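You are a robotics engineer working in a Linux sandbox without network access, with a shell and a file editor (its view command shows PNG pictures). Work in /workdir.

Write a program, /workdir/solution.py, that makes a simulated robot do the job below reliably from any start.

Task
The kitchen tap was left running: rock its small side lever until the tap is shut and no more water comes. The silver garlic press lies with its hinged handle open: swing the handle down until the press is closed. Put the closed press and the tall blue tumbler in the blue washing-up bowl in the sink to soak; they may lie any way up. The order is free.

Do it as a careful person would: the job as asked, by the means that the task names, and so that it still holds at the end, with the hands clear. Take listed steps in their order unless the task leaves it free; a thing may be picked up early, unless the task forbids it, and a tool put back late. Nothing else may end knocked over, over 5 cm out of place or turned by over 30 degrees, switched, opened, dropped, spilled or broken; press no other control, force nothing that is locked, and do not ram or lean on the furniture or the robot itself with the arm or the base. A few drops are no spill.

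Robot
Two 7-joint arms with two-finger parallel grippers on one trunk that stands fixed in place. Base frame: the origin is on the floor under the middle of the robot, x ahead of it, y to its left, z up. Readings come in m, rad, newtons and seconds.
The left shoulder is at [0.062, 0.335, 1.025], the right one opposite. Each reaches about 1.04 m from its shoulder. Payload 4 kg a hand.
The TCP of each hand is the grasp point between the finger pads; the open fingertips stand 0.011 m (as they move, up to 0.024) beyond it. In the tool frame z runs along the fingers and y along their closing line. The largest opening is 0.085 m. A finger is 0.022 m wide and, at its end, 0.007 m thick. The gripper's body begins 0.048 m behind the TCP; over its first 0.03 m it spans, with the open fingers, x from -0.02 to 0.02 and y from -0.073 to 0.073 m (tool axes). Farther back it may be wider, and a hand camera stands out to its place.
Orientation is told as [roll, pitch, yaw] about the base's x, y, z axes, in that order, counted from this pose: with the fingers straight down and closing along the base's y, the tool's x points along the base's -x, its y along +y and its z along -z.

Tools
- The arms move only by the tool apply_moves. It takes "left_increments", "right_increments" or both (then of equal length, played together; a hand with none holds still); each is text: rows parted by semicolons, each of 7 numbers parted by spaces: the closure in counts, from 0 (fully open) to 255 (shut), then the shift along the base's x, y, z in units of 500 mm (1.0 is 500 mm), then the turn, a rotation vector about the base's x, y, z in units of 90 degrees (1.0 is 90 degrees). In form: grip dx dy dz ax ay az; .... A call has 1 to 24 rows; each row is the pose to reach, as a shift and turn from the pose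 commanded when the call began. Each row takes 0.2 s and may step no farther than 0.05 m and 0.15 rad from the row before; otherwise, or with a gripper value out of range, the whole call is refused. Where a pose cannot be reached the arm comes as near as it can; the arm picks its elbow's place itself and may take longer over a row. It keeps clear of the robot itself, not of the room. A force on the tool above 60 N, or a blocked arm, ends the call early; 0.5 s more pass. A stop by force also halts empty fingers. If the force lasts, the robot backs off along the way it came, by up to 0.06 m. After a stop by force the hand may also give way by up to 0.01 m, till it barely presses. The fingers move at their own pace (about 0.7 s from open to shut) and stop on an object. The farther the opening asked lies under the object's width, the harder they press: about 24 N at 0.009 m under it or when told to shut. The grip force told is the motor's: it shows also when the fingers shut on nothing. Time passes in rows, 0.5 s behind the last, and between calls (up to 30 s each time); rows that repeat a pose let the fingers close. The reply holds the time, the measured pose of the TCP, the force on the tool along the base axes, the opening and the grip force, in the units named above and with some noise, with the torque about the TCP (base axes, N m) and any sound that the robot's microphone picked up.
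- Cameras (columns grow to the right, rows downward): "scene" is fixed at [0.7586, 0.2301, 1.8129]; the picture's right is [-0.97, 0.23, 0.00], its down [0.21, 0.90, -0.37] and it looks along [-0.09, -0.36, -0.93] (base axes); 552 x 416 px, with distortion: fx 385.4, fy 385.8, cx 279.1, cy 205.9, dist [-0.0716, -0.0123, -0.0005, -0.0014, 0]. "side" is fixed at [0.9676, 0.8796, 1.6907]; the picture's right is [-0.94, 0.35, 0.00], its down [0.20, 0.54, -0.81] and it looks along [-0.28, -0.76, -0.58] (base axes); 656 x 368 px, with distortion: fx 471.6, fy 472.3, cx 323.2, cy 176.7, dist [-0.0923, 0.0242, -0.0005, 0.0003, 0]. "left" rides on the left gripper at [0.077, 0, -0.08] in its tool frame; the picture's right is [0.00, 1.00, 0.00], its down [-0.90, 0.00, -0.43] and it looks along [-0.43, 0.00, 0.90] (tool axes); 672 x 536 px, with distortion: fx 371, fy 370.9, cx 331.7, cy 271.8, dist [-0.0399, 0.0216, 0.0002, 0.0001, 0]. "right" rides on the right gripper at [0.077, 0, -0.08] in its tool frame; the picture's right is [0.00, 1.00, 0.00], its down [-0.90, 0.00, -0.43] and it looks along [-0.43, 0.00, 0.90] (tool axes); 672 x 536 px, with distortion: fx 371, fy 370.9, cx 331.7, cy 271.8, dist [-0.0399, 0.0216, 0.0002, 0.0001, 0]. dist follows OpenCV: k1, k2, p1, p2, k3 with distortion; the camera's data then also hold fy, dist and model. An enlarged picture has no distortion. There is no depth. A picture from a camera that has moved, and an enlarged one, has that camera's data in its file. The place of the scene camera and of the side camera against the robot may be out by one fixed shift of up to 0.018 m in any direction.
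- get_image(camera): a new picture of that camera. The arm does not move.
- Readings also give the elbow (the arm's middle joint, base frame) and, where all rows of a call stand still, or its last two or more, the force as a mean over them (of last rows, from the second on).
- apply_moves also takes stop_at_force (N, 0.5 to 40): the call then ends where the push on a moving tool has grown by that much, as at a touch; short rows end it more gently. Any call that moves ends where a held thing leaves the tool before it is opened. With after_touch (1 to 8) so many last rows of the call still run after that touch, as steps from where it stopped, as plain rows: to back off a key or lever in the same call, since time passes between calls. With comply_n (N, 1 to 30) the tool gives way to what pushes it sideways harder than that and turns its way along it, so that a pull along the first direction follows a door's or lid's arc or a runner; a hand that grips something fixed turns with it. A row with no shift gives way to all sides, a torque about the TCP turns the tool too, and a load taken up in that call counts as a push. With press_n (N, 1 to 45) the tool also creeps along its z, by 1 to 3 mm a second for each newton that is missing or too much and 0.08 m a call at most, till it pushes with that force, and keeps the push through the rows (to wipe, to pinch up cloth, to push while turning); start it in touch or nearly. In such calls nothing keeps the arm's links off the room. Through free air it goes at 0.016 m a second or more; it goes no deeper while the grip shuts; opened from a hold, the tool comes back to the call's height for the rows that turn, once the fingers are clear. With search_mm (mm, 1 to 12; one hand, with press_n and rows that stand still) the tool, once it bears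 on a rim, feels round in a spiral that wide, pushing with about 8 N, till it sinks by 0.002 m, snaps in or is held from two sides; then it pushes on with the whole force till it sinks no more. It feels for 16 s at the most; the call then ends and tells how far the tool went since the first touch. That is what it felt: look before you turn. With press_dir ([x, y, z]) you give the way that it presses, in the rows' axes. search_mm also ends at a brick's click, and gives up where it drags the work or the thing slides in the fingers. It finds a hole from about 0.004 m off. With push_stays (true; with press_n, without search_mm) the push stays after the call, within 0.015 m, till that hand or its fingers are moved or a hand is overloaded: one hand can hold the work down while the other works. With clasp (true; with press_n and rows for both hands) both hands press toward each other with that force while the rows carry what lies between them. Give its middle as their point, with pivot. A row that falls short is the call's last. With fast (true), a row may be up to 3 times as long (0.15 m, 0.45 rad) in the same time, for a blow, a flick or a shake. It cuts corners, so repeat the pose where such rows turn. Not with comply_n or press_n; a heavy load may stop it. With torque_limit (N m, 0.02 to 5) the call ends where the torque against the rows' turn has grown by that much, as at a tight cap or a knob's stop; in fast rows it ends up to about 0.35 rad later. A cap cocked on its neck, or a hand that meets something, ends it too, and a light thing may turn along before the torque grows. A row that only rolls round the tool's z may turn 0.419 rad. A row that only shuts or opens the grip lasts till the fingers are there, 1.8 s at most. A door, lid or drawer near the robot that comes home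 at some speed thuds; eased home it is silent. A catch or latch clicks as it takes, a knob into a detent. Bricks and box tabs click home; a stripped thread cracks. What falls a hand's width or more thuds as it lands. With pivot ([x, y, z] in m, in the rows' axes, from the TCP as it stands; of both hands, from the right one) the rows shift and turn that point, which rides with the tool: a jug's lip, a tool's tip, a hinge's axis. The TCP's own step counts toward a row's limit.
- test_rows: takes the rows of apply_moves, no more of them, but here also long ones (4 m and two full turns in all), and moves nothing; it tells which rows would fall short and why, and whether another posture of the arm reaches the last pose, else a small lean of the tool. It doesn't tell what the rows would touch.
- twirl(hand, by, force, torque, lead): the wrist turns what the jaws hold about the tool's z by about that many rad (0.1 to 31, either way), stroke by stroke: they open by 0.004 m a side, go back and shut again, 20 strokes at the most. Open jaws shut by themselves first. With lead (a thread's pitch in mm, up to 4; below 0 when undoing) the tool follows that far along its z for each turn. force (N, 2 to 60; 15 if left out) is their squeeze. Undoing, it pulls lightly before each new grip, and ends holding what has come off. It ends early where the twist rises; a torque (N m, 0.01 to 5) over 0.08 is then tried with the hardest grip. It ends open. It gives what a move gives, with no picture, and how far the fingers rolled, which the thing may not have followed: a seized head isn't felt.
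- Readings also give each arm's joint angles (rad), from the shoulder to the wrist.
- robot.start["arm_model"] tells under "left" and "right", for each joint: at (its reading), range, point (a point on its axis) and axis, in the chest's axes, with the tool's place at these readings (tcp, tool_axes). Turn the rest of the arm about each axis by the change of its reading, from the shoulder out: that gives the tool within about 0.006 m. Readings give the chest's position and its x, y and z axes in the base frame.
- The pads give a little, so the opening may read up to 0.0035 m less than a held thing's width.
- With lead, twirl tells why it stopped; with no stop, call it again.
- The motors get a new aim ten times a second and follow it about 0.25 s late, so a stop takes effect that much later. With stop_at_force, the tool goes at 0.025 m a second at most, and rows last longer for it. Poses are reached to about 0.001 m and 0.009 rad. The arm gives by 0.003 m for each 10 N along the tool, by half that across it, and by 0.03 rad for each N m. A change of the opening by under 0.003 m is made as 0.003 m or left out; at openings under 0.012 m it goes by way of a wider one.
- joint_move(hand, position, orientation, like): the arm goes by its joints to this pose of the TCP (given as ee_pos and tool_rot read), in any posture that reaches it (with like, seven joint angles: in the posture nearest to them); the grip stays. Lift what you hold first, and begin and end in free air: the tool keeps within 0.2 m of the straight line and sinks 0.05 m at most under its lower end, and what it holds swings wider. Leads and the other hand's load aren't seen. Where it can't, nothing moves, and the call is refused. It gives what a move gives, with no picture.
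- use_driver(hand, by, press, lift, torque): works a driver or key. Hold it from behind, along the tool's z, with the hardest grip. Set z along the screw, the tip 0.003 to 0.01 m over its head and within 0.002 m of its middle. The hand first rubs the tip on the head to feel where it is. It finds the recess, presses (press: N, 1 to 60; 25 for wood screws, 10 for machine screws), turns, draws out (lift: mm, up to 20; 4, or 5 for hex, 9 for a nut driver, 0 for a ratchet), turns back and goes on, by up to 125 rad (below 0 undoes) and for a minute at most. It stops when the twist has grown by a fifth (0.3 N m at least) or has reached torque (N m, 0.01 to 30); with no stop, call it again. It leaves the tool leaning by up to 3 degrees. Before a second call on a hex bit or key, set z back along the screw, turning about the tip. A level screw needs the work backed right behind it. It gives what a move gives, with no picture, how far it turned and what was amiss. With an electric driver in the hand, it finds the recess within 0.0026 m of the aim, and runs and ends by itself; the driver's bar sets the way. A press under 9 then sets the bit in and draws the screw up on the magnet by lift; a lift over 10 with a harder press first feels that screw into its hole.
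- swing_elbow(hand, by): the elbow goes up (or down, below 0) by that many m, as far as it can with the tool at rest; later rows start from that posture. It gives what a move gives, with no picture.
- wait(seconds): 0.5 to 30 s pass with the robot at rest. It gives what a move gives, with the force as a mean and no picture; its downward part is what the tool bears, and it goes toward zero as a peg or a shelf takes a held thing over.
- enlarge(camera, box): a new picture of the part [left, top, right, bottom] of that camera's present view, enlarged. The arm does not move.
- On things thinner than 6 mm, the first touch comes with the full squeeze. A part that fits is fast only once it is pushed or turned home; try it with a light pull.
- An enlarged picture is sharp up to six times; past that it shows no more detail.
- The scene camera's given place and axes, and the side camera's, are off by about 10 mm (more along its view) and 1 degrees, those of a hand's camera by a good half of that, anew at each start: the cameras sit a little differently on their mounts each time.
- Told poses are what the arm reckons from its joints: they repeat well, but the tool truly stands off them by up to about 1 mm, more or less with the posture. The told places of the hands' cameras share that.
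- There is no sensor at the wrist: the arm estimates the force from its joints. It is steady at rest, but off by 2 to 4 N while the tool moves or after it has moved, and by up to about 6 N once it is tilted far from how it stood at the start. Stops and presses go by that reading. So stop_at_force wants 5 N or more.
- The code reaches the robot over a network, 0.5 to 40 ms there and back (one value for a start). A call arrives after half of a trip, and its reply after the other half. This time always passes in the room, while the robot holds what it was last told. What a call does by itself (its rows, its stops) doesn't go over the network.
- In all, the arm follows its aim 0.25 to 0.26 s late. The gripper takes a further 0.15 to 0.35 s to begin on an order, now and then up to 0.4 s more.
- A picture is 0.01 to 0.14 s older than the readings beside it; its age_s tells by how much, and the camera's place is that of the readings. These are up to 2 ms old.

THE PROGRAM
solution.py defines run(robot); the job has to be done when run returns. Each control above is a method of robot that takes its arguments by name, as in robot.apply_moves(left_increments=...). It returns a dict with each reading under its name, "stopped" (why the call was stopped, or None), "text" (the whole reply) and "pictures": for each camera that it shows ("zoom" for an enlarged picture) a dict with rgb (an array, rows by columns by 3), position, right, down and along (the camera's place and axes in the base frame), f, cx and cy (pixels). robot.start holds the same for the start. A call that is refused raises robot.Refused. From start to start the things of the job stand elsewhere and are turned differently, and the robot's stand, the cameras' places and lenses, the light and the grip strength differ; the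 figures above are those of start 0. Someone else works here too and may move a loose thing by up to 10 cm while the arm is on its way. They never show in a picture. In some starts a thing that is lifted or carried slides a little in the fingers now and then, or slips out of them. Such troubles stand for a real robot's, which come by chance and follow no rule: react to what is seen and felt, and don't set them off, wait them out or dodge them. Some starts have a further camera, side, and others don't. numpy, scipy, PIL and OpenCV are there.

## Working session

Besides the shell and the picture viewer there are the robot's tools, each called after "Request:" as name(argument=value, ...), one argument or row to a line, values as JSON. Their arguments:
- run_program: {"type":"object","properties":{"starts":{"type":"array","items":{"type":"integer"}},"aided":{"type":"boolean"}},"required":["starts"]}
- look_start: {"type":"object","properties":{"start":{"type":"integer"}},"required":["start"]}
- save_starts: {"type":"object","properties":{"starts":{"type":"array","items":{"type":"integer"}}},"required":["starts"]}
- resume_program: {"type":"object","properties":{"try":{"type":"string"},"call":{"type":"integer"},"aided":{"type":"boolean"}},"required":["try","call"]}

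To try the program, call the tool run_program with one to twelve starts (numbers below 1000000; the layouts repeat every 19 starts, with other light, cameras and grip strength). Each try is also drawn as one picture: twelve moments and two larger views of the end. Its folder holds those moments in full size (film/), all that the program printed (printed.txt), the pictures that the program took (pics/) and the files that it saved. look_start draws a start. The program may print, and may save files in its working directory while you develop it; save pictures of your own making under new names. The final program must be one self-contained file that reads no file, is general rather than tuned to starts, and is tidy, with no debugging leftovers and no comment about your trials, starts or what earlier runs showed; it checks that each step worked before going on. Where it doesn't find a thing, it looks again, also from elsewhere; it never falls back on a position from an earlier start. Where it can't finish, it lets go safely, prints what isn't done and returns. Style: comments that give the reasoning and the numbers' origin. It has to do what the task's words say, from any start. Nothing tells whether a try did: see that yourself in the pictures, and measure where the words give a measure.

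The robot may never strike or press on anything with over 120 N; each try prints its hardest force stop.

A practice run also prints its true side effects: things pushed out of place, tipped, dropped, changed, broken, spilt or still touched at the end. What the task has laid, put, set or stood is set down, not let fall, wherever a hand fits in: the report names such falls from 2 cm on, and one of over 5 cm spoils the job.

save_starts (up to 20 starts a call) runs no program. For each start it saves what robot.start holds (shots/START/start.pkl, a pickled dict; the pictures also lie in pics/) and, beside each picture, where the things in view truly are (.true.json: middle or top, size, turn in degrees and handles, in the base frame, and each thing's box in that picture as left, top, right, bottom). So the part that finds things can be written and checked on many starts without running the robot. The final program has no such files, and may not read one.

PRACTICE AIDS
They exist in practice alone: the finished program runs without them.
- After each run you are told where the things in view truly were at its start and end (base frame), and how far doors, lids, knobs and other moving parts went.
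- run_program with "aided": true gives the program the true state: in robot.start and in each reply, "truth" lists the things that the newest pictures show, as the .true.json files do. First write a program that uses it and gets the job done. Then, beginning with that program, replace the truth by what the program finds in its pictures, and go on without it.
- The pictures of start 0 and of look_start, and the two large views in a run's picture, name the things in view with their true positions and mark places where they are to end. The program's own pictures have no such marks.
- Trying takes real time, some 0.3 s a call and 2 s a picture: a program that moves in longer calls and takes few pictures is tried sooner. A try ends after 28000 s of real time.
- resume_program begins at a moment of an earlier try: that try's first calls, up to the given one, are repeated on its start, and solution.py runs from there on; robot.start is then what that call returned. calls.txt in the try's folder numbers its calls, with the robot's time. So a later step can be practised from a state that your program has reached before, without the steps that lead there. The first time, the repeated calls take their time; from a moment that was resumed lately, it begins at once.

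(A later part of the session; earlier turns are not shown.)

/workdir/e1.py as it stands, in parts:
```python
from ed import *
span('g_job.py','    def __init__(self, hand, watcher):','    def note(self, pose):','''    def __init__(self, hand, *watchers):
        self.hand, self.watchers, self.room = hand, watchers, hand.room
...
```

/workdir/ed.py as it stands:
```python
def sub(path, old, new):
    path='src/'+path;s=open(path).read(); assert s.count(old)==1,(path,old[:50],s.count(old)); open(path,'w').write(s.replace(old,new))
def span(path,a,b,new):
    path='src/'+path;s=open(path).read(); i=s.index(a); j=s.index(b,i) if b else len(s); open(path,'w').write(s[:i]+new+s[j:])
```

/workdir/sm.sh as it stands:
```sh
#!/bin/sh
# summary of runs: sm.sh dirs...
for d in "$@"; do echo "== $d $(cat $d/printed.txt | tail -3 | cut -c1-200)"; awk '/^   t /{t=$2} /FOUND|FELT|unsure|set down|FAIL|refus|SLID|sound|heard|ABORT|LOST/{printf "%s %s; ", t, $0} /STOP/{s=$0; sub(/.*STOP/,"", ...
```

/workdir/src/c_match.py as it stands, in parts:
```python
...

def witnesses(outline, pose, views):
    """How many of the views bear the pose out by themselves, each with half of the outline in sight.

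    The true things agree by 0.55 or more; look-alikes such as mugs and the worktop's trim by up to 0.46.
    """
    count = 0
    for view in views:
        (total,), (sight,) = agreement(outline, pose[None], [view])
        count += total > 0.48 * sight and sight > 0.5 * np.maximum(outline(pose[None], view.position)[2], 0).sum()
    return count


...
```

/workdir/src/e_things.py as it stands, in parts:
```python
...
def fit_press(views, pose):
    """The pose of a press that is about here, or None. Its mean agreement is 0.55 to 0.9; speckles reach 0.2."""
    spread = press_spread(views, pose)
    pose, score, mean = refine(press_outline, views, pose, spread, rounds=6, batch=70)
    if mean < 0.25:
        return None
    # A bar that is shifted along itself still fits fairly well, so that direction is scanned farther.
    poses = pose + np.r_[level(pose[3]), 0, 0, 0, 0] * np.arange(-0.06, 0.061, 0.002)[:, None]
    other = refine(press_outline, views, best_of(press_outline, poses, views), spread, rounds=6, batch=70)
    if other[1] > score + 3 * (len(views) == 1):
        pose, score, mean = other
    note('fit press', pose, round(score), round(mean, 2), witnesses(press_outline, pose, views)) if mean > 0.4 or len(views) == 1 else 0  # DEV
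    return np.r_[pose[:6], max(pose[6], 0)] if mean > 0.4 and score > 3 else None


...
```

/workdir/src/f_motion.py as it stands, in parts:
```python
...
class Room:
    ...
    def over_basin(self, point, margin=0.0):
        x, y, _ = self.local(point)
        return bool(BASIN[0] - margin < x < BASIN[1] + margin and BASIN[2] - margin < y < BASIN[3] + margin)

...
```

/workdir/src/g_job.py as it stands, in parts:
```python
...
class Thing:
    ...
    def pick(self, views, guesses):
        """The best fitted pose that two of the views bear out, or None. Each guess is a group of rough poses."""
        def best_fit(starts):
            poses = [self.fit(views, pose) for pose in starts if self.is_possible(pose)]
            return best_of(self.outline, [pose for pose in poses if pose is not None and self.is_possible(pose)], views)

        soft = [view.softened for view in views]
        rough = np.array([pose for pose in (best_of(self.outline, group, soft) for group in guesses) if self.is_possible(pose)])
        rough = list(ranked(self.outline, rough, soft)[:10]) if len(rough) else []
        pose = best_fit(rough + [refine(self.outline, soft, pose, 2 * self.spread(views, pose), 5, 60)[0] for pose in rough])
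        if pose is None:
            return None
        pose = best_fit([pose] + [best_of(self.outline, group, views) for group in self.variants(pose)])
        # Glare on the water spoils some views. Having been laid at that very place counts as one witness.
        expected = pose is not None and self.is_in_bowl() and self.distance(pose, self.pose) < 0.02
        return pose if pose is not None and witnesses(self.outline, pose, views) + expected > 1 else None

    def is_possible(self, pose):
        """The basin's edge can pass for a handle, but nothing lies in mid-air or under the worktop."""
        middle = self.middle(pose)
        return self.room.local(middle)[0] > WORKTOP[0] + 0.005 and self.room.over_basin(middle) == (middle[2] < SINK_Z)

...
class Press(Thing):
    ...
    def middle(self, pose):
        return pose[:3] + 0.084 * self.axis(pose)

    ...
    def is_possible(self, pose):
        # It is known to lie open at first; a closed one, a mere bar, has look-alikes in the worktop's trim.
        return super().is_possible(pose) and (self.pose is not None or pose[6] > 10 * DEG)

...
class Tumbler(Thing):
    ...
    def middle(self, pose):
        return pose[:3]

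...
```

View /workdir/view/s.png

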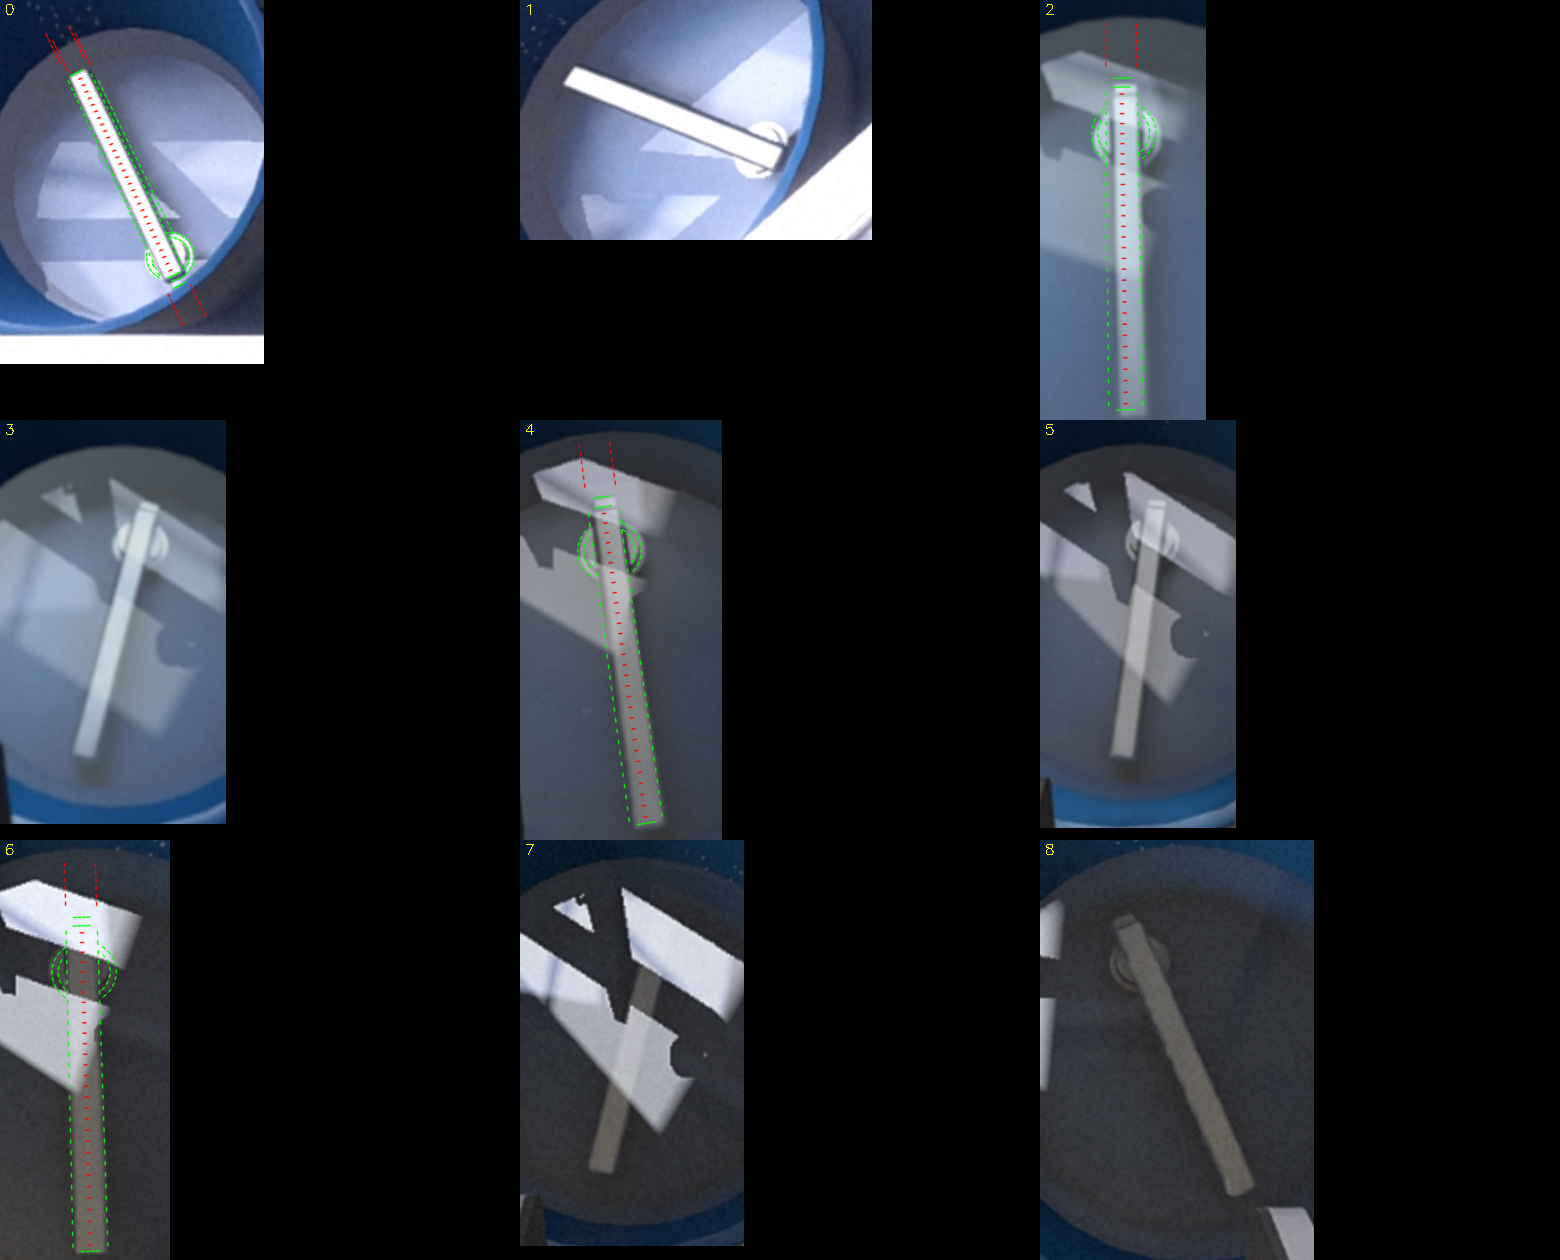

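```bash
cd /workdir && python - <<'EOF'
from ed import *
span('g_job.py','        # Glare on','    def is_possible(self, pose):','''        if pose is None:
            return None
        # The true things agree by 0.55 or more, and mugs or the worktop's trim by up to 0.46. In the bowl
        # there are no such look-alikes, but glare on the water takes its toll.
        least = 0.4 if self.room.over_basin(self.middle(pose)) else 0.48
        return pose if witnesses(self.outline, pose, views, least) > 1 else None

''')
span('c_match.py','def witnesses(','    count = 0','''def witnesses(outline, pose, views, least):
    """How many of the views bear the pose out by themselves, each with half of the outline in sight."""
''')
sub('c_match.py','total > 0.48 * sight','total > least * sight')
sub('e_things.py','witnesses(press_outline, pose, views))','witnesses(press_outline, pose, views, .48))')
EOF
./build.sh
```

```text
1571 solution.py
```

Request:
run_program(
  starts=[17,19,20,21,22,23,24,25,26,27,28,29],
  aided=true,
)

```text
start 17: the program ran to its end; ended at 395 s after 164 calls; force stops 0; side effects: none; picture: runs/020_start17/film.png
truly, at the start (base frame, m): kitchen tap middle [0.948, -0.101, 0.965], turned to 14.0 degrees (shut 0.0, open 40.0); garlic press handle middle [0.519, -0.263, 0.988], turned to 59.9 degrees (shut 0.0, open 115.0); garlic press middle [0.516, -0.315, 0.916], turned -3.0 degrees; washing-up bowl middle [0.785, 0.065, 0.798], turned 180.0 degrees; tall tumbler middle [0.543, 0.385, 1.003], turned -15.0 degrees; floral tea towel middle [0.585, -0.522, 1.213], its own corners [[0.584, -0.535, 1.485], [0.655, -0.552, 1.194], [0.596, -0.524, 0.989], [0.491, -0.556, 1.106]], 11% lying open; small pot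 holder middle [0.576, -0.544, 1.361], its own corners [[0.575, -0.545, 1.424], [0.522, -0.529, 1.361], [0.577, -0.541, 1.301], [0.631, -0.542, 1.363]], 34% lying open
truly, at the end (base frame, m): kitchen tap middle [0.942, -0.101, 0.958], turned to -0.0 degrees (shut 0.0, open 40.0); garlic press handle middle [0.773, 0.058, 0.764], turned to -0.0 degrees (shut 0.0, open 115.0); garlic press middle [0.785, 0.065, 0.751], turned 119.0 degrees; washing-up bowl middle [0.785, 0.065, 0.798], turned 180.0 degrees; tall tumbler middle [0.779, 0.067, 0.802], turned -51.0 degrees; floral tea towel middle [0.585, -0.522, 1.213], its own corners [[0.584, -0.535, 1.485], [0.655, -0.552, 1.194], [0.596, -0.524, 0.989], [0.491, -0.556, 1.106]], 11% lying open; small pot holder middle [0.576, -0.544, 1.361], its own corners [[0.575, -0.545, 1.424], [0.522, -0.529, 1.361], [0.577, -0.541, 1.301], [0.631, -0.542, 1.363]], 34% lying open; mug middle [0.717, 0.48, 0.952], turned 140.0 degrees; pot holder middle [0.769, -0.532, 1.402], its own corners [[0.769, -0.535, 1.487], [0.708, -0.506, 1.397], [0.772, -0.548, 1.323], [0.821, -0.493, 1.397]], 40% lying open; sponge middle [0.798, -0.382, 1.008]
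truly, parts that move: kitchen tap turns from 0 (shut) to 40 (open) degrees: 14 at the start, -0 to 14 on the way, -0 at the end; garlic press handle turns from 0 (shut) to 115 (open) degrees: 59.9 at the start, -0 to 59.9 on the way, -0 at the end; hand soap bottle pump slides from 0 (shut) to 14 (open) mm: -0 at the start, -0 to -0 on the way, -0 at the end; dish soap bottle pump slides from 0 (shut) to 14 (open) mm: -0 at the start, -0 to -0 on the way, -0 at the end

start 19: the program ran to its end; ended at 380 s after 153 calls; force stops 0; side effects: none; picture: runs/020_start19/film.png
truly, at the start (base frame, m): kitchen tap middle [0.948, -0.101, 0.965], turned to 14.0 degrees (shut 0.0, open 40.0); garlic press handle middle [0.587, -0.25, 0.988], turned to 59.9 degrees (shut 0.0, open 115.0); garlic press middle [0.549, -0.286, 0.916], turned -47.0 degrees; washing-up bowl middle [0.785, 0.065, 0.798], turned 180.0 degrees; tall tumbler middle [0.548, 0.212, 1.003], turned 176.0 degrees; floral tea towel middle [0.585, -0.522, 1.213], its own corners [[0.584, -0.535, 1.485], [0.655, -0.552, 1.194], [0.596, -0.524, 0.989], [0.491, -0.556, 1.106]], 11% lying open
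truly, at the end (base frame, m): kitchen tap middle [0.942, -0.101, 0.958], turned to -0.0 degrees (shut 0.0, open 40.0); garlic press handle middle [0.794, 0.07, 0.764], turned to -0.0 degrees (shut 0.0, open 115.0); garlic press middle [0.783, 0.064, 0.751], turned -62.0 degrees; washing-up bowl middle [0.785, 0.065, 0.798], turned 180.0 degrees; tall tumbler middle [0.782, 0.064, 0.803], turned -7.0 degrees; floral tea towel middle [0.585, -0.522, 1.213], its own corners [[0.584, -0.535, 1.485], [0.655, -0.552, 1.194], [0.596, -0.524, 0.989], [0.491, -0.556, 1.106]], 11% lying open; mug middle [0.717, 0.48, 0.952], turned 140.0 degrees; pot holder middle [0.769, -0.532, 1.402], its own corners [[0.769, -0.535, 1.487], [0.708, -0.506, 1.397], [0.772, -0.548, 1.323], [0.821, -0.493, 1.397]], 40% lying open; sponge middle [0.798, -0.382, 1.008]
truly, parts that move: kitchen tap turns from 0 (shut) to 40 (open) degrees: 14 at the start, -0 to 14 on the way, -0 at the end; garlic press handle turns from 0 (shut) to 115 (open) degrees: 59.9 at the start, -0 to 59.9 on the way, -0 at the end; hand soap bottle pump slides from 0 (shut) to 14 (open) mm: -0 at the start, -0 to -0 on the way, -0 at the end; dish soap bottle pump slides from 0 (shut) to 14 (open) mm: -0 at the start, -0 to -0 on the way, -0 at the end

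start 20: the program ran to its end; ended at 382 s after 160 calls; force stops 0; side effects: none; picture: runs/020_start20/film.png
truly, at the start (base frame, m): kitchen tap middle [0.948, -0.301, 0.965], turned to 14.0 degrees (shut 0.0, open 40.0); garlic press handle middle [0.51, -0.301, 0.988], turned to 59.9 degrees (shut 0.0, open 115.0); garlic press middle [0.523, -0.25, 0.916], turned 166.0 degrees; washing-up bowl middle [0.785, -0.135, 0.798], turned 180.0 degrees; tall tumbler middle [0.546, 0.213, 1.003], turned 35.0 degrees; mug middle [0.717, 0.28, 0.952], turned 140.0 degrees
truly, at the end (base frame, m): kitchen tap middle [0.942, -0.301, 0.958], turned to -0.0 degrees (shut 0.0, open 40.0); garlic press handle middle [0.771, -0.138, 0.764], turned to -0.0 degrees (shut 0.0, open 115.0); garlic press middle [0.784, -0.134, 0.751], turned 105.0 degrees; washing-up bowl middle [0.785, -0.135, 0.798], turned 180.0 degrees; tall tumbler middle [0.769, -0.129, 0.802], turned 163.0 degrees; floral tea towel middle [0.584, -0.722, 1.213], its own corners [[0.584, -0.735, 1.485], [0.654, -0.752, 1.194], [0.595, -0.724, 0.989], [0.491, -0.756, 1.106]], 11% lying open; mug middle [0.717, 0.28, 0.952], turned 140.0 degrees
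truly, parts that move: kitchen tap turns from 0 (shut) to 40 (open) degrees: 14 at the start, -0 to 14 on the way, -0 at the end; garlic press handle turns from 0 (shut) to 115 (open) degrees: 59.9 at the start, -0 to 59.9 on the way, -0 at the end; hand soap bottle pump slides from 0 (shut) to 14 (open) mm: -0 at the start, -0 to -0 on the way, -0 at the end; dish soap bottle pump slides from 0 (shut) to 14 (open) mm: -0 at the start, -0 to -0 on the way, -0 at the end

start 21: the program ran to its end; ended at 403 s after 169 calls; force stops 0; side effects: none; picture: runs/020_start21/film.png
truly, at the start (base frame, m): kitchen tap middle [0.948, -0.201, 0.965], turned to 14.0 degrees (shut 0.0, open 40.0); garlic press handle middle [0.551, -0.496, 0.988], turned to 59.9 degrees (shut 0.0, open 115.0); garlic press middle [0.586, -0.457, 0.916], turned 138.0 degrees; washing-up bowl middle [0.785, -0.035, 0.798], turned 180.0 degrees; tall tumbler middle [0.526, 0.313, 1.003], turned -28.0 degrees; floral tea towel middle [0.585, -0.622, 1.213], its own corners [[0.584, -0.635, 1.485], [0.655, -0.652, 1.194], [0.596, -0.624, 0.989], [0.491, -0.656, 1.106]], 11% lying open
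truly, at the end (base frame, m): kitchen tap middle [0.942, -0.201, 0.958], turned to -0.0 degrees (shut 0.0, open 40.0); garlic press handle middle [0.785, -0.025, 0.764], turned to -0.0 degrees (shut 0.0, open 115.0); garlic press middle [0.772, -0.031, 0.751], turned -67.0 degrees; washing-up bowl middle [0.785, -0.035, 0.798], turned 180.0 degrees; tall tumbler middle [0.786, -0.039, 0.801], turned 157.0 degrees; floral tea towel middle [0.585, -0.622, 1.213], its own corners [[0.584, -0.635, 1.485], [0.655, -0.652, 1.194], [0.596, -0.624, 0.989], [0.491, -0.656, 1.106]], 11% lying open; mug middle [0.717, 0.38, 0.952], turned 140.0 degrees
truly, parts that move: kitchen tap turns from 0 (shut) to 40 (open) degrees: 14 at the start, -0 to 14 on the way, -0 at the end; garlic press handle turns from 0 (shut) to 115 (open) degrees: 59.9 at the start, -0 to 59.9 on the way, -0 at the end; hand soap bottle pump slides from 0 (shut) to 14 (open) mm: -0 at the start, -0 to -0 on the way, -0 at the end; dish soap bottle pump slides from 0 (shut) to 14 (open) mm: -0 at the start, -0 to -0 on the way, -0 at the end

start 22: the program ran to its end; ended at 483 s after 202 calls; force stops 0; side effects: none; picture: runs/020_start22/film.png
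truly, at the start (base frame, m): kitchen tap middle [0.948, -0.151, 0.965], turned to 14.0 degrees (shut 0.0, open 40.0); garlic press handle middle [0.509, -0.284, 0.988], turned to 59.9 degrees (shut 0.0, open 115.0); garlic press middle [0.521, -0.233, 0.916], turned 168.0 degrees; washing-up bowl middle [0.785, 0.015, 0.798], turned 180.0 degrees; tall tumbler middle [0.539, 0.53, 1.003], turned 50.0 degrees; floral tea towel middle [0.585, -0.572, 1.213], its own corners [[0.584, -0.585, 1.485], [0.655, -0.602, 1.194], [0.596, -0.574, 0.989], [0.491, -0.606, 1.106]], 11% lying open
truly, at the end (base frame, m): kitchen tap middle [0.942, -0.151, 0.958], turned to -0.0 degrees (shut 0.0, open 40.0); garlic press handle middle [0.773, 0.004, 0.764], turned to -0.0 degrees (shut 0.0, open 115.0); garlic press middle [0.785, 0.01, 0.751], turned 115.0 degrees; washing-up bowl middle [0.785, 0.015, 0.798], turned 180.0 degrees; tall tumbler middle [0.767, 0.03, 0.802], turned -33.0 degrees; floral tea towel middle [0.585, -0.572, 1.213], its own corners [[0.584, -0.585, 1.485], [0.655, -0.602, 1.194], [0.596, -0.574, 0.989], [0.491, -0.606, 1.106]], 11% lying open; small pot holder middle [0.576, -0.594, 1.361], its own corners [[0.575, -0.595, 1.424], [0.522, -0.579, 1.361], [0.577, -0.591, 1.301], [0.631, -0.592, 1.363]], 34% lying open; floral tea towel loop middle [0.584, -0.585, 1.5], turned 180.0 degrees; mug middle [0.717, 0.43, 0.952], turned 140.0 degrees; sponge middle [0.798, -0.432, 1.008]
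truly, parts that move: kitchen tap turns from 0 (shut) to 40 (open) degrees: 14 at the start, -0 to 14 on the way, -0 at the end; garlic press handle turns from 0 (shut) to 115 (open) degrees: 59.9 at the start, -0 to 59.9 on the way, -0 at the end; hand soap bottle pump slides from 0 (shut) to 14 (open) mm: -0 at the start, -0 to -0 on the way, -0 at the end; dish soap bottle pump slides from 0 (shut) to 14 (open) mm: -0 at the start, -0 to -0 on the way, -0 at the end

start 23: the program ran to its end; ended at 424 s after 173 calls; force stops 0; side effects: none; picture: runs/020_start23/film.png
truly, at the start (base frame, m): kitchen tap middle [0.948, -0.101, 0.965], turned to 14.0 degrees (shut 0.0, open 40.0); garlic press handle middle [0.502, -0.214, 0.988], turned to 59.9 degrees (shut 0.0, open 115.0); garlic press middle [0.52, -0.264, 0.916], turned 20.0 degrees; washing-up bowl middle [0.785, 0.065, 0.798], turned 180.0 degrees; tall tumbler middle [0.547, 0.134, 1.003], turned -108.0 degrees; floral tea towel middle [0.585, -0.522, 1.213], its own corners [[0.584, -0.535, 1.485], [0.655, -0.552, 1.194], [0.596, -0.524, 0.989], [0.491, -0.556, 1.106]], 11% lying open
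truly, at the end (base frame, m): kitchen tap middle [0.942, -0.101, 0.958], turned to -0.0 degrees (shut 0.0, open 40.0); garlic press handle middle [0.77, 0.059, 0.764], turned to -0.0 degrees (shut 0.0, open 115.0); garlic press middle [0.781, 0.065, 0.751], turned 119.0 degrees; washing-up bowl middle [0.785, 0.065, 0.798], turned 180.0 degrees; tall tumbler middle [0.779, 0.067, 0.802], turned -4.0 degrees; floral tea towel middle [0.585, -0.522, 1.213], its own corners [[0.584, -0.535, 1.485], [0.655, -0.552, 1.194], [0.596, -0.524, 0.989], [0.491, -0.556, 1.106]], 11% lying open; small pot holder middle [0.576, -0.544, 1.361], its own corners [[0.575, -0.545, 1.424], [0.522, -0.529, 1.361], [0.577, -0.541, 1.301], [0.631, -0.542, 1.363]], 34% lying open; mug middle [0.717, 0.48, 0.952], turned 140.0 degrees; pot holder middle [0.769, -0.532, 1.402], its own corners [[0.769, -0.535, 1.487], [0.708, -0.506, 1.397], [0.772, -0.548, 1.323], [0.821, -0.493, 1.397]], 40% lying open; sponge middle [0.798, -0.382, 1.008]
truly, parts that move: kitchen tap turns from 0 (shut) to 40 (open) degrees: 14 at the start, -0 to 14 on the way, -0 at the end; garlic press handle turns from 0 (shut) to 115 (open) degrees: 59.9 at the start, -0 to 59.9 on the way, -0 at the end; hand soap bottle pump slides from 0 (shut) to 14 (open) mm: -0 at the start, -0 to -0 on the way, -0 at the end; dish soap bottle pump slides from 0 (shut) to 14 (open) mm: -0 at the start, -0 to -0 on the way, -0 at the end

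start 24: the program ran to its end; ended at 378 s after 156 calls; force stops 0; side effects: none; picture: runs/020_start24/film.png
truly, at the start (base frame, m): kitchen tap middle [0.948, -0.101, 0.965], turned to 14.0 degrees (shut 0.0, open 40.0); garlic press handle middle [0.641, -0.381, 0.988], turned to 59.9 degrees (shut 0.0, open 115.0); garlic press middle [0.589, -0.375, 0.916], turned -97.0 degrees; washing-up bowl middle [0.785, 0.065, 0.798], turned 180.0 degrees; tall tumbler middle [0.544, 0.227, 1.003], turned -164.0 degrees; floral tea towel middle [0.585, -0.522, 1.213], its own corners [[0.584, -0.535, 1.485], [0.655, -0.552, 1.194], [0.596, -0.524, 0.989], [0.491, -0.556, 1.106]], 11% lying open
truly, at the end (base frame, m): kitchen tap middle [0.942, -0.101, 0.958], turned to -0.0 degrees (shut 0.0, open 40.0); garlic press handle middle [0.795, 0.07, 0.764], turned to -0.0 degrees (shut 0.0, open 115.0); garlic press middle [0.783, 0.064, 0.751], turned -61.0 degrees; washing-up bowl middle [0.785, 0.065, 0.798], turned 180.0 degrees; tall tumbler middle [0.767, 0.066, 0.803], turned -5.0 degrees; floral tea towel middle [0.585, -0.522, 1.213], its own corners [[0.584, -0.535, 1.485], [0.655, -0.552, 1.194], [0.596, -0.524, 0.989], [0.491, -0.556, 1.106]], 11% lying open; mug middle [0.717, 0.48, 0.952], turned 140.0 degrees; pot holder middle [0.769, -0.532, 1.402], its own corners [[0.769, -0.535, 1.487], [0.708, -0.506, 1.397], [0.772, -0.548, 1.323], [0.821, -0.493, 1.397]], 40% lying open; sponge middle [0.798, -0.382, 1.008]
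truly, parts that move: kitchen tap turns from 0 (shut) to 40 (open) degrees: 14 at the start, -0 to 14 on the way, -0 at the end; garlic press handle turns from 0 (shut) to 115 (open) degrees: 59.9 at the start, -0 to 59.9 on the way, -0 at the end; hand soap bottle pump slides from 0 (shut) to 14 (open) mm: -0 at the start, -0 to -0 on the way, -0 at the end; dish soap bottle pump slides from 0 (shut) to 14 (open) mm: -0 at the start, -0 to -0 on the way, -0 at the end

start 25: the program ran to its end; ended at 397 s after 169 calls; force stops 0; side effects: none; picture: runs/020_start25/film.png
truly, at the start (base frame, m): kitchen tap middle [0.948, -0.201, 0.965], turned to 14.0 degrees (shut 0.0, open 40.0); garlic press handle middle [0.6, -0.471, 0.988], turned to 59.9 degrees (shut 0.0, open 115.0); garlic press middle [0.597, -0.418, 0.916], turned -176.0 degrees; washing-up bowl middle [0.785, -0.035, 0.798], turned 180.0 degrees; tall tumbler middle [0.516, 0.442, 1.003], turned 132.0 degrees; floral tea towel middle [0.585, -0.622, 1.213], its own corners [[0.584, -0.635, 1.485], [0.655, -0.652, 1.194], [0.596, -0.624, 0.989], [0.491, -0.656, 1.106]], 11% lying open
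truly, at the end (base frame, m): kitchen tap middle [0.942, -0.201, 0.958], turned to -0.0 degrees (shut 0.0, open 40.0); garlic press handle middle [0.788, -0.031, 0.764], turned to -0.0 degrees (shut 0.0, open 115.0); garlic press middle [0.776, -0.035, 0.751], turned -69.0 degrees; washing-up bowl middle [0.785, -0.035, 0.798], turned 180.0 degrees; tall tumbler middle [0.766, -0.024, 0.803], turned 149.0 degrees; floral tea towel middle [0.585, -0.622, 1.213], its own corners [[0.584, -0.635, 1.485], [0.655, -0.652, 1.194], [0.596, -0.624, 0.989], [0.491, -0.656, 1.106]], 11% lying open; mug middle [0.717, 0.38, 0.952], turned 140.0 degrees
truly, parts that move: kitchen tap turns from 0 (shut) to 40 (open) degrees: 14 at the start, -0 to 14 on the way, -0 at the end; garlic press handle turns from 0 (shut) to 115 (open) degrees: 59.9 at the start, -0 to 59.9 on the way, -0 at the end; hand soap bottle pump slides from 0 (shut) to 14 (open) mm: -0 at the start, -0 to -0 on the way, -0 at the end; dish soap bottle pump slides from 0 (shut) to 14 (open) mm: -0 at the start, -0 to -0 on the way, -0 at the end

start 26: the program ran to its end; ended at 403 s after 167 calls; force stops 0; side effects: none; picture: runs/020_start26/film.png
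truly, at the start (base frame, m): kitchen tap middle [0.948, -0.201, 0.965], turned to 14.0 degrees (shut 0.0, open 40.0); garlic press handle middle [0.601, -0.328, 0.988], turned to 59.9 degrees (shut 0.0, open 115.0); garlic press middle [0.554, -0.352, 0.916], turned -63.0 degrees; washing-up bowl middle [0.785, -0.035, 0.798], turned 180.0 degrees; tall tumbler middle [0.518, 0.466, 1.003], turned -11.0 degrees
truly, at the end (base frame, m): kitchen tap middle [0.942, -0.201, 0.958], turned to -0.0 degrees (shut 0.0, open 40.0); garlic press handle middle [0.786, -0.028, 0.764], turned to -0.0 degrees (shut 0.0, open 115.0); garlic press middle [0.774, -0.033, 0.751], turned -68.0 degrees; washing-up bowl middle [0.785, -0.035, 0.798], turned 180.0 degrees; tall tumbler middle [0.784, -0.038, 0.801], turned 161.0 degrees; floral tea towel middle [0.585, -0.622, 1.213], its own corners [[0.584, -0.635, 1.485], [0.655, -0.652, 1.194], [0.596, -0.624, 0.989], [0.491, -0.656, 1.106]], 11% lying open; small pot holder middle [0.576, -0.644, 1.361], its own corners [[0.575, -0.645, 1.424], [0.522, -0.629, 1.361], [0.577, -0.641, 1.301], [0.631, -0.642, 1.363]], 34% lying open; mug middle [0.717, 0.38, 0.952], turned 140.0 degrees
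truly, parts that move: kitchen tap turns from 0 (shut) to 40 (open) degrees: 14 at the start, -0 to 14 on the way, -0 at the end; garlic press handle turns from 0 (shut) to 115 (open) degrees: 59.9 at the start, -0 to 59.9 on the way, -0 at the end; hand soap bottle pump slides from 0 (shut) to 14 (open) mm: -0 at the start, -0 to -0 on the way, -0 at the end; dish soap bottle pump slides from 0 (shut) to 14 (open) mm: -0 at the start, -0 to -0 on the way, -0 at the end; sink cupboard door turns from 0 (shut) to 95 (open) degrees: 0 at the start, 0 to 0 on the way, 0 at the end

start 27: the program ran to its end; ended at 402 s after 161 calls; force stops 0; side effects: none; picture: runs/020_start27/film.png
truly, at the start (base frame, m): kitchen tap middle [0.948, -0.101, 0.965], turned to 14.0 degrees (shut 0.0, open 40.0); garlic press handle middle [0.515, -0.291, 0.988], turned to 59.9 degrees (shut 0.0, open 115.0); garlic press middle [0.517, -0.238, 0.916], turned 178.0 degrees; washing-up bowl middle [0.785, 0.065, 0.798], turned 180.0 degrees; tall tumbler middle [0.561, 0.135, 1.003], turned -71.0 degrees; floral tea towel middle [0.585, -0.522, 1.213], its own corners [[0.584, -0.535, 1.485], [0.655, -0.552, 1.194], [0.596, -0.524, 0.989], [0.491, -0.556, 1.106]], 11% lying open; small pot holder middle [0.576, -0.544, 1.361], its own corners [[0.575, -0.545, 1.424], [0.522, -0.529, 1.361], [0.577, -0.541, 1.301], [0.631, -0.542, 1.363]], 34% lying open
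truly, at the end (base frame, m): kitchen tap middle [0.942, -0.101, 0.958], turned to -0.0 degrees (shut 0.0, open 40.0); garlic press handle middle [0.773, 0.056, 0.764], turned to -0.0 degrees (shut 0.0, open 115.0); garlic press middle [0.785, 0.063, 0.751], turned 118.0 degrees; washing-up bowl middle [0.785, 0.065, 0.798], turned 180.0 degrees; tall tumbler middle [0.768, 0.067, 0.803], turned -5.0 degrees; floral tea towel middle [0.585, -0.522, 1.213], its own corners [[0.584, -0.535, 1.485], [0.655, -0.552, 1.194], [0.596, -0.524, 0.989], [0.491, -0.556, 1.106]], 11% lying open; small pot holder middle [0.576, -0.544, 1.361], its own corners [[0.575, -0.545, 1.424], [0.522, -0.529, 1.361], [0.577, -0.541, 1.301], [0.631, -0.542, 1.363]], 34% lying open; mug middle [0.717, 0.48, 0.952], turned 140.0 degrees; pot holder middle [0.769, -0.532, 1.402], its own corners [[0.769, -0.535, 1.487], [0.708, -0.506, 1.397], [0.772, -0.548, 1.323], [0.821, -0.493, 1.397]], 40% lying open; sponge middle [0.798, -0.382, 1.008]
truly, parts that move: kitchen tap turns from 0 (shut) to 40 (open) degrees: 14 at the start, -0 to 14 on the way, -0 at the end; garlic press handle turns from 0 (shut) to 115 (open) degrees: 59.9 at the start, -0 to 59.9 on the way, -0 at the end; hand soap bottle pump slides from 0 (shut) to 14 (open) mm: -0 at the start, -0 to -0 on the way, -0 at the end; dish soap bottle pump slides from 0 (shut) to 14 (open) mm: -0 at the start, -0 to -0 on the way, -0 at the end

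start 28: the program ran to its end; ended at 394 s after 166 calls; force stops 0; side effects: none; picture: runs/020_start28/film.png
truly, at the start (base frame, m): kitchen tap middle [0.948, -0.101, 0.965], turned to 14.0 degrees (shut 0.0, open 40.0); garlic press handle middle [0.562, -0.311, 0.988], turned to 59.9 degrees (shut 0.0, open 115.0); garlic press middle [0.54, -0.264, 0.916], turned -156.0 degrees; washing-up bowl middle [0.785, 0.065, 0.798], turned 180.0 degrees; tall tumbler middle [0.547, 0.558, 1.003], turned 146.0 degrees; floral tea towel middle [0.585, -0.522, 1.213], its own corners [[0.584, -0.535, 1.485], [0.655, -0.552, 1.194], [0.596, -0.524, 0.989], [0.491, -0.556, 1.106]], 11% lying open
truly, at the end (base frame, m): kitchen tap middle [0.942, -0.101, 0.958], turned to -0.0 degrees (shut 0.0, open 40.0); garlic press handle middle [0.795, 0.07, 0.764], turned to -0.0 degrees (shut 0.0, open 115.0); garlic press middle [0.783, 0.064, 0.751], turned -61.0 degrees; washing-up bowl middle [0.785, 0.065, 0.798], turned 180.0 degrees; tall tumbler middle [0.766, 0.067, 0.803], turned 174.0 degrees; floral tea towel middle [0.585, -0.522, 1.213], its own corners [[0.584, -0.535, 1.485], [0.655, -0.552, 1.194], [0.596, -0.524, 0.989], [0.491, -0.556, 1.106]], 11% lying open; mug middle [0.717, 0.48, 0.952], turned 140.0 degrees; sponge middle [0.798, -0.382, 1.008]
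truly, parts that move: kitchen tap turns from 0 (shut) to 40 (open) degrees: 14 at the start, -0 to 14 on the way, -0 at the end; garlic press handle turns from 0 (shut) to 115 (open) degrees: 59.9 at the start, -0 to 59.9 on the way, -0 at the end; hand soap bottle pump slides from 0 (shut) to 14 (open) mm: -0 at the start, -0 to -0 on the way, -0 at the end; dish soap bottle pump slides from 0 (shut) to 14 (open) mm: -0 at the start, -0 to -0 on the way, -0 at the end

start 29: the program ran to its end; ended at 459 s after 174 calls; force stops 0; side effects: none; picture: runs/020_start29/film.png
truly, at the start (base frame, m): kitchen tap middle [0.948, -0.101, 0.965], turned to 14.0 degrees (shut 0.0, open 40.0); garlic press handle middle [0.517, -0.189, 0.988], turned to 59.9 degrees (shut 0.0, open 115.0); garlic press middle [0.532, -0.139, 0.916], turned 163.0 degrees; washing-up bowl middle [0.785, 0.065, 0.798], turned 180.0 degrees; tall tumbler middle [0.559, 0.394, 1.003], turned 85.0 degrees; floral tea towel middle [0.585, -0.522, 1.213], its own corners [[0.584, -0.535, 1.485], [0.655, -0.552, 1.194], [0.596, -0.524, 0.989], [0.491, -0.556, 1.106]], 11% lying open
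truly, at the end (base frame, m): kitchen tap middle [0.942, -0.101, 0.958], turned to -0.0 degrees (shut 0.0, open 40.0); garlic press handle middle [0.775, 0.056, 0.764], turned to -0.0 degrees (shut 0.0, open 115.0); garlic press middle [0.786, 0.063, 0.751], turned 119.0 degrees; washing-up bowl middle [0.785, 0.065, 0.798], turned 180.0 degrees; tall tumbler middle [0.792, 0.055, 0.803], turned -35.0 degrees; floral tea towel middle [0.585, -0.522, 1.213], its own corners [[0.584, -0.535, 1.485], [0.655, -0.552, 1.194], [0.596, -0.524, 0.989], [0.491, -0.556, 1.106]], 11% lying open; small pot holder middle [0.576, -0.544, 1.361], its own corners [[0.575, -0.545, 1.424], [0.522, -0.529, 1.361], [0.577, -0.541, 1.301], [0.631, -0.542, 1.363]], 34% lying open; magnetic list board middle [0.43, -0.702, 1.21], turned -90.0 degrees; mug middle [0.717, 0.48, 0.952], turned 140.0 degrees; pot holder middle [0.769, -0.532, 1.402], its own corners [[0.769, -0.535, 1.487], [0.708, -0.506, 1.397], [0.772, -0.548, 1.323], [0.821, -0.493, 1.397]], 40% lying open; sponge middle [0.798, -0.382, 1.008]
truly, parts that move: kitchen tap turns from 0 (shut) to 40 (open) degrees: 14 at the start, -0 to 14 on the way, -0 at the end; garlic press handle turns from 0 (shut) to 115 (open) degrees: 59.9 at the start, -0 to 59.9 on the way, -0 at the end; hand soap bottle pump slides from 0 (shut) to 14 (open) mm: -0 at the start, -0 to -0 on the way, -0 at the end; dish soap bottle pump slides from 0 (shut) to 14 (open) mm: -0 at the start, -0 to -0 on the way, -0 at the end
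```

```bash
cd /workdir && ./sm.sh runs/020_start* 2>&1 | cut -c1-900
```

```text
== runs/020_start17 
68.3 tumbler [0.543 0.383 1.003 ]; 107.4 TRAVEL FAILED [ 0.609 -0.257 1.2 ]; 117.1 press [ 0.519 -0.228 0.924 -1.615 1.065]; 146.0 r STOP F; 146.0 FELT True 0.011; 163.3 TRAVEL FAILED [ 0.609 -0.257 1.2 ]; 172.9 press [ 0.520 -0.231 0.924 4.659 0. ]; 238.7 r STOP F; 238.7 set down [-0.000 -0.000 -0.000]; 259.5 press [0.712 0.023 0.759 0.504 0.012 ]; 288.5 tumbler [0.543 0.383 1.003 ]; 360.2 l STOP F; 360.2 set down [-0.005 0.001 0.005]; 382.1 tumbler [0.778 0.067 0.803 3.840 1.546]; 
== runs/020_start19 
67.1 tumbler [0.549 0.212 1.003 ]; 86.2 r STOP F; 105.3 TRAVEL FAILED [ 0.609 -0.257 1.2 ]; 115.0 press [ 0.613 -0.227 0.924 3.888 1.061]; 146.3 r STOP F; 146.3 FELT True 0.010; 163.6 TRAVEL FAILED [ 0.609 -0.257 1.2 ]; 173.3 press [ 0.610 -0.228 0.924 3.905 0. ]; 231.2 r STOP F; 231.2 set down [-0.002 -0.001 0.002]; 251.6 press [ 0.860 0.105 0.759 -2.636 0. ]; 280.1 tumbler [0.549 0.213 1.003 ]; 347.0 l STOP F; 347.0 set down [-0.006 0.002 0.004]; 367.6 tumbler [0.781 0.063 0.802 1.480 1.560]; 
== runs/020_start20 
68.0 tumbler [0.544 0.212 1.003 ]; 107.3 TRAVEL FAILED [ 0.609 -0.457 1.2 ]; 119.5 press [ 0.502 -0.329 0.924 1.323 1.079]; 145.2 r STOP F; 145.2 FELT True 0.010; 160.2 TRAVEL FAILED [ 0.609 -0.457 1.2 ]; 172.5 press [ 0.502 -0.328 0.924 1.326 0. ]; 222.1 r STOP F; 222.1 set down [-0.000 -0.000 -0.001]; 243.1 press [ 0.703 -0.156 0.759 0.266 0.003]; 270.7 tumbler [0.544 0.213 1.003 ]; 349.5 l STOP F; 349.5 set down [-0.005 0.003 0.008 ]; 363.4 TRAVEL FAILED [ 0.687 -0.177 1.1 ]; 368.2 tumbler [ 0.769 -0.129 0.802 1.258 1.597]; 
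== runs/020_start21 
69.8 tumbler [0.524 0.314 1.003 ]; 108.9 TRAVEL FAILED [ 0.608 -0.357 1.2 ]; 119.9 press [ 0.530 -0.520 0.924 0.853 1.050]; 144.1 r STOP F; 144.1 FELT True 0.012; 159.3 TRAVEL FAILED [ 0.608 -0.357 1.2 ]; 170.6 press [ 0.529 -0.520 0.924 0.834 0. ]; 242.1 r STOP F; 242.1 set down [-0.002 -0. 0.003]; 263.7 press [0.851 0.003 0.759 3.549 0.008 ]; 291.9 tumbler [0.523 0.314 1.003 ]; 370.8 l STOP F; 370.8 set down [-0.006 0.003 0.006]; 390.1 tumbler [ 0.785 -0.038 0.801 1.362 1.496]; 
== runs/020_start22 
68.1 tumbler [0.536 0.528 1.003 ]; 87.0 r STOP F; 104.8 TRAVEL FAILED [ 0.607 -0.306 1.2 ]; 115.0 press [ 0.501 -0.313 0.924 1.353 1.060]; 140.0 r STOP F; 140.0 FELT True 0.010; 155.8 TRAVEL FAILED [ 0.607 -0.306 1.2 ]; 166.2 press [ 0.501 -0.313 0.924 1.352 0. ]; 201.4 TRAVEL FAILED [ 0.607 -0.306 1.2 ]; 211.9 press [ 0.526 -0.362 0.924 1.274 0. ]; 275.4 r STOP F; 275.4 set down [-0.000 -0.000 -0.000]; 331.3 TRAVEL FAILED [ 0.607 -0.306 1.2 ]; 341.6 press [ 0.716 -0.015 0.759 0.438 0. ]; 368.6 tumbler [0.536 0.528 1.003 ]; 449.1 l STOP F; 449.1 set down [-0.005 0.002 0.005]; 470.2 tumbler [ 0.765 0.030 0.802 -2.234 1.482]; 
== runs/020_start23 
68.1 tumbler [0.546 0.136 1.003 ]; 105.8 TRAVEL FAILED [ 0.607 -0.257 1.2 ]; 115.5 press [ 0.488 -0.181 0.924 -1.212 1.025]; 143.5 r STOP F; 143.5 FELT True 0.009; 157.3 TRAVEL FAILED [ 0.607 -0.257 1.2 ]; 167.1 press [ 0.488 -0.183 0.924 -1.208 0. ]; 207.7 TRAVEL FAILED [ 0.607 -0.257 1.2 ]; 217.3 press [ 0.513 -0.229 0.924 5.084 0. ]; 278.9 r STOP F; 278.9 set down [-0.002 0.000 -0.000]; 298.3 press [0.706 0.024 0.759 0.507 0. ]; 326.1 tumbler [0.546 0.134 1.003 ]; 390.6 l STOP F; 390.6 set down [-0.006 0.002 0.006]; 411.6 tumbler [0.777 0.067 0.802 1.474 1.564]; 
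== runs/020_start24 
67.3 tumbler [0.545 0.227 1.003 ]; 105.8 TRAVEL FAILED [ 0.607 -0.256 1.2 ]; 115.0 press [ 0.673 -0.386 0.924 3.019 1.038 ]; 141.0 r STOP F; 141.0 FELT True 0.012; 153.8 TRAVEL FAILED [ 0.607 -0.256 1.2 ]; 163.3 press [ 0.672 -0.386 0.924 3.024 0. ]; 225.7 r STOP F; 225.7 set down [-0.001 -0.001 0.001]; 245.9 press [0.860 0.107 0.759 3.625 0.158]; 274.9 tumbler [0.545 0.227 1.003 ]; 343.9 l STOP F; 343.9 set down [-0.006 0.002 0.006]; 365.2 tumbler [0.767 0.064 0.802 1.486 1.561]; 
== runs/020_start25 
67.5 tumbler [0.516 0.436 1.003 ]; 104.9 TRAVEL FAILED [ 0.608 -0.357 1.2 ]; 115.8 press [ 0.604 -0.502 0.924 1.645 1.041]; 142.1 r STOP F; 142.1 FELT True 0.011; 158.8 TRAVEL FAILED [ 0.608 -0.357 1.2 ]; 169.7 press [ 0.603 -0.502 0.924 1.639 0. ]; 234.6 r STOP F; 234.6 set down [-0.002 -0.001 0.004]; 255.8 press [ 0.865 -0.005 0.759 3.496 0.034]; 283.8 tumbler [0.516 0.436 1.003 ]; 332.6 SLID [-16.236 0.611 -10.430] [ 1.558 -1.425 -1.016] 0.87; 364.5 l STOP F; 364.5 set down [-0.006 0.003 0.011]; 384.6 tumbler [ 0.767 -0.027 0.801 4.194 1.510]; 
== runs/020_start26 
67.7 tumbler [0.516 0.464 1.003 ]; 86.8 r STOP F; 105.0 TRAVEL FAILED [ 0.607 -0.358 1.2 ]; 115.9 press [ 0.629 -0.316 0.924 3.599 1.070]; 149.1 r STOP F; 149.1 FELT True 0.010; 168.9 TRAVEL FAILED [ 0.607 -0.358 1.2 ]; 180.2 press [ 0.628 -0.316 0.924 3.605 0. ]; 238.0 r STOP F; 238.0 set down [-0.001 0.000 0.002]; 258.8 press [ 0.853 -0.000 0.759 3.538 0.042]; 286.9 tumbler [0.516 0.464 1.003 ]; 370.9 l STOP F; 370.9 set down [-0.005 0.003 0.007]; 390.3 tumbler [ 0.784 -0.039 0.804 1.352 1.522]; 
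== runs/020_start27 
68.2 tumbler [0.559 0.137 1.003 ]; 105.2 TRAVEL FAILED [ 0.608 -0.256 1.2 ]; 114.5 press [ 0.513 -0.322 0.924 1.524 1.056]; 140.4 r STOP F; 140.4 FELT True 0.011; 156.1 TRAVEL FAILED [ 0.608 -0.256 1.2 ]; 165.4 press [ 0.514 -0.321 0.924 1.530 0. ]; 222.7 r STOP F; 222.7 set down [-0.001 -0.001 -0.003]; 236.8 TRAVEL FAILED [0.689 0.123 1.1 ]; 265.2 TRAVEL FAILED [ 0.608 -0.256 1.2 ]; 274.9 press [0.721 0.031 0.759 0.494 0. ]; 302.4 tumbler [0.559 0.137 1.003 ]; 368.7 l STOP F; 368.7 set down [-0.004 0.001 0.003]; 389.4 tumbler [0.765 0.067 0.803 1.478 1.556]; 
== runs/020_start28 
67.7 tumbler [0.548 0.556 1.003 ]; 87.0 r STOP F; 104.8 TRAVEL FAILED [ 0.608 -0.257 1.2 ]; 114.2 press [ 0.575 -0.340 0.924 2.001 1.047]; 141.4 r STOP F; 141.4 FELT True 0.011; 158.7 TRAVEL FAILED [ 0.608 -0.257 1.2 ]; 168.2 press [ 0.574 -0.338 0.924 2.000 0. ]; 228.3 r STOP F; 228.3 set down [-0.000 -0.001 0.003]; 248.0 press [0.858 0.107 0.759 3.660 0.000]; 275.9 tumbler [0.548 0.555 1.003 ]; 360.2 l STOP F; 360.2 set down [-0.007 0.002 0.008]; 381.2 tumbler [0.767 0.066 0.801 1.465 1.552]; 
== runs/020_start29 
68.2 tumbler [0.559 0.39 1.003 ]; 87.3 r STOP F; 105.2 TRAVEL FAILED [ 0.608 -0.259 1.2 ]; 114.4 press [ 0.507 -0.219 0.924 1.267 1.061]; 139.2 r STOP F; 139.2 FELT True 0.010; 154.0 TRAVEL FAILED [ 0.608 -0.259 1.2 ]; 163.3 press [ 0.507 -0.219 0.924 1.268 0. ]; 215.2 r STOP F; 215.2 set down [-0.000 -0.000 -0.000]; 271.3 TRAVEL FAILED [ 0.608 -0.259 1.2 ]; 325.2 press [0.713 0.021 0.759 0.506 0.073]; 353.9 tumbler [0.559 0.389 1.003 ]; 425.7 l STOP F; 425.7 set down [-0.005 0.000 0.006]; 446.3 tumbler [ 0.791 0.054 0.803 -2.175 1.580]; 
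```

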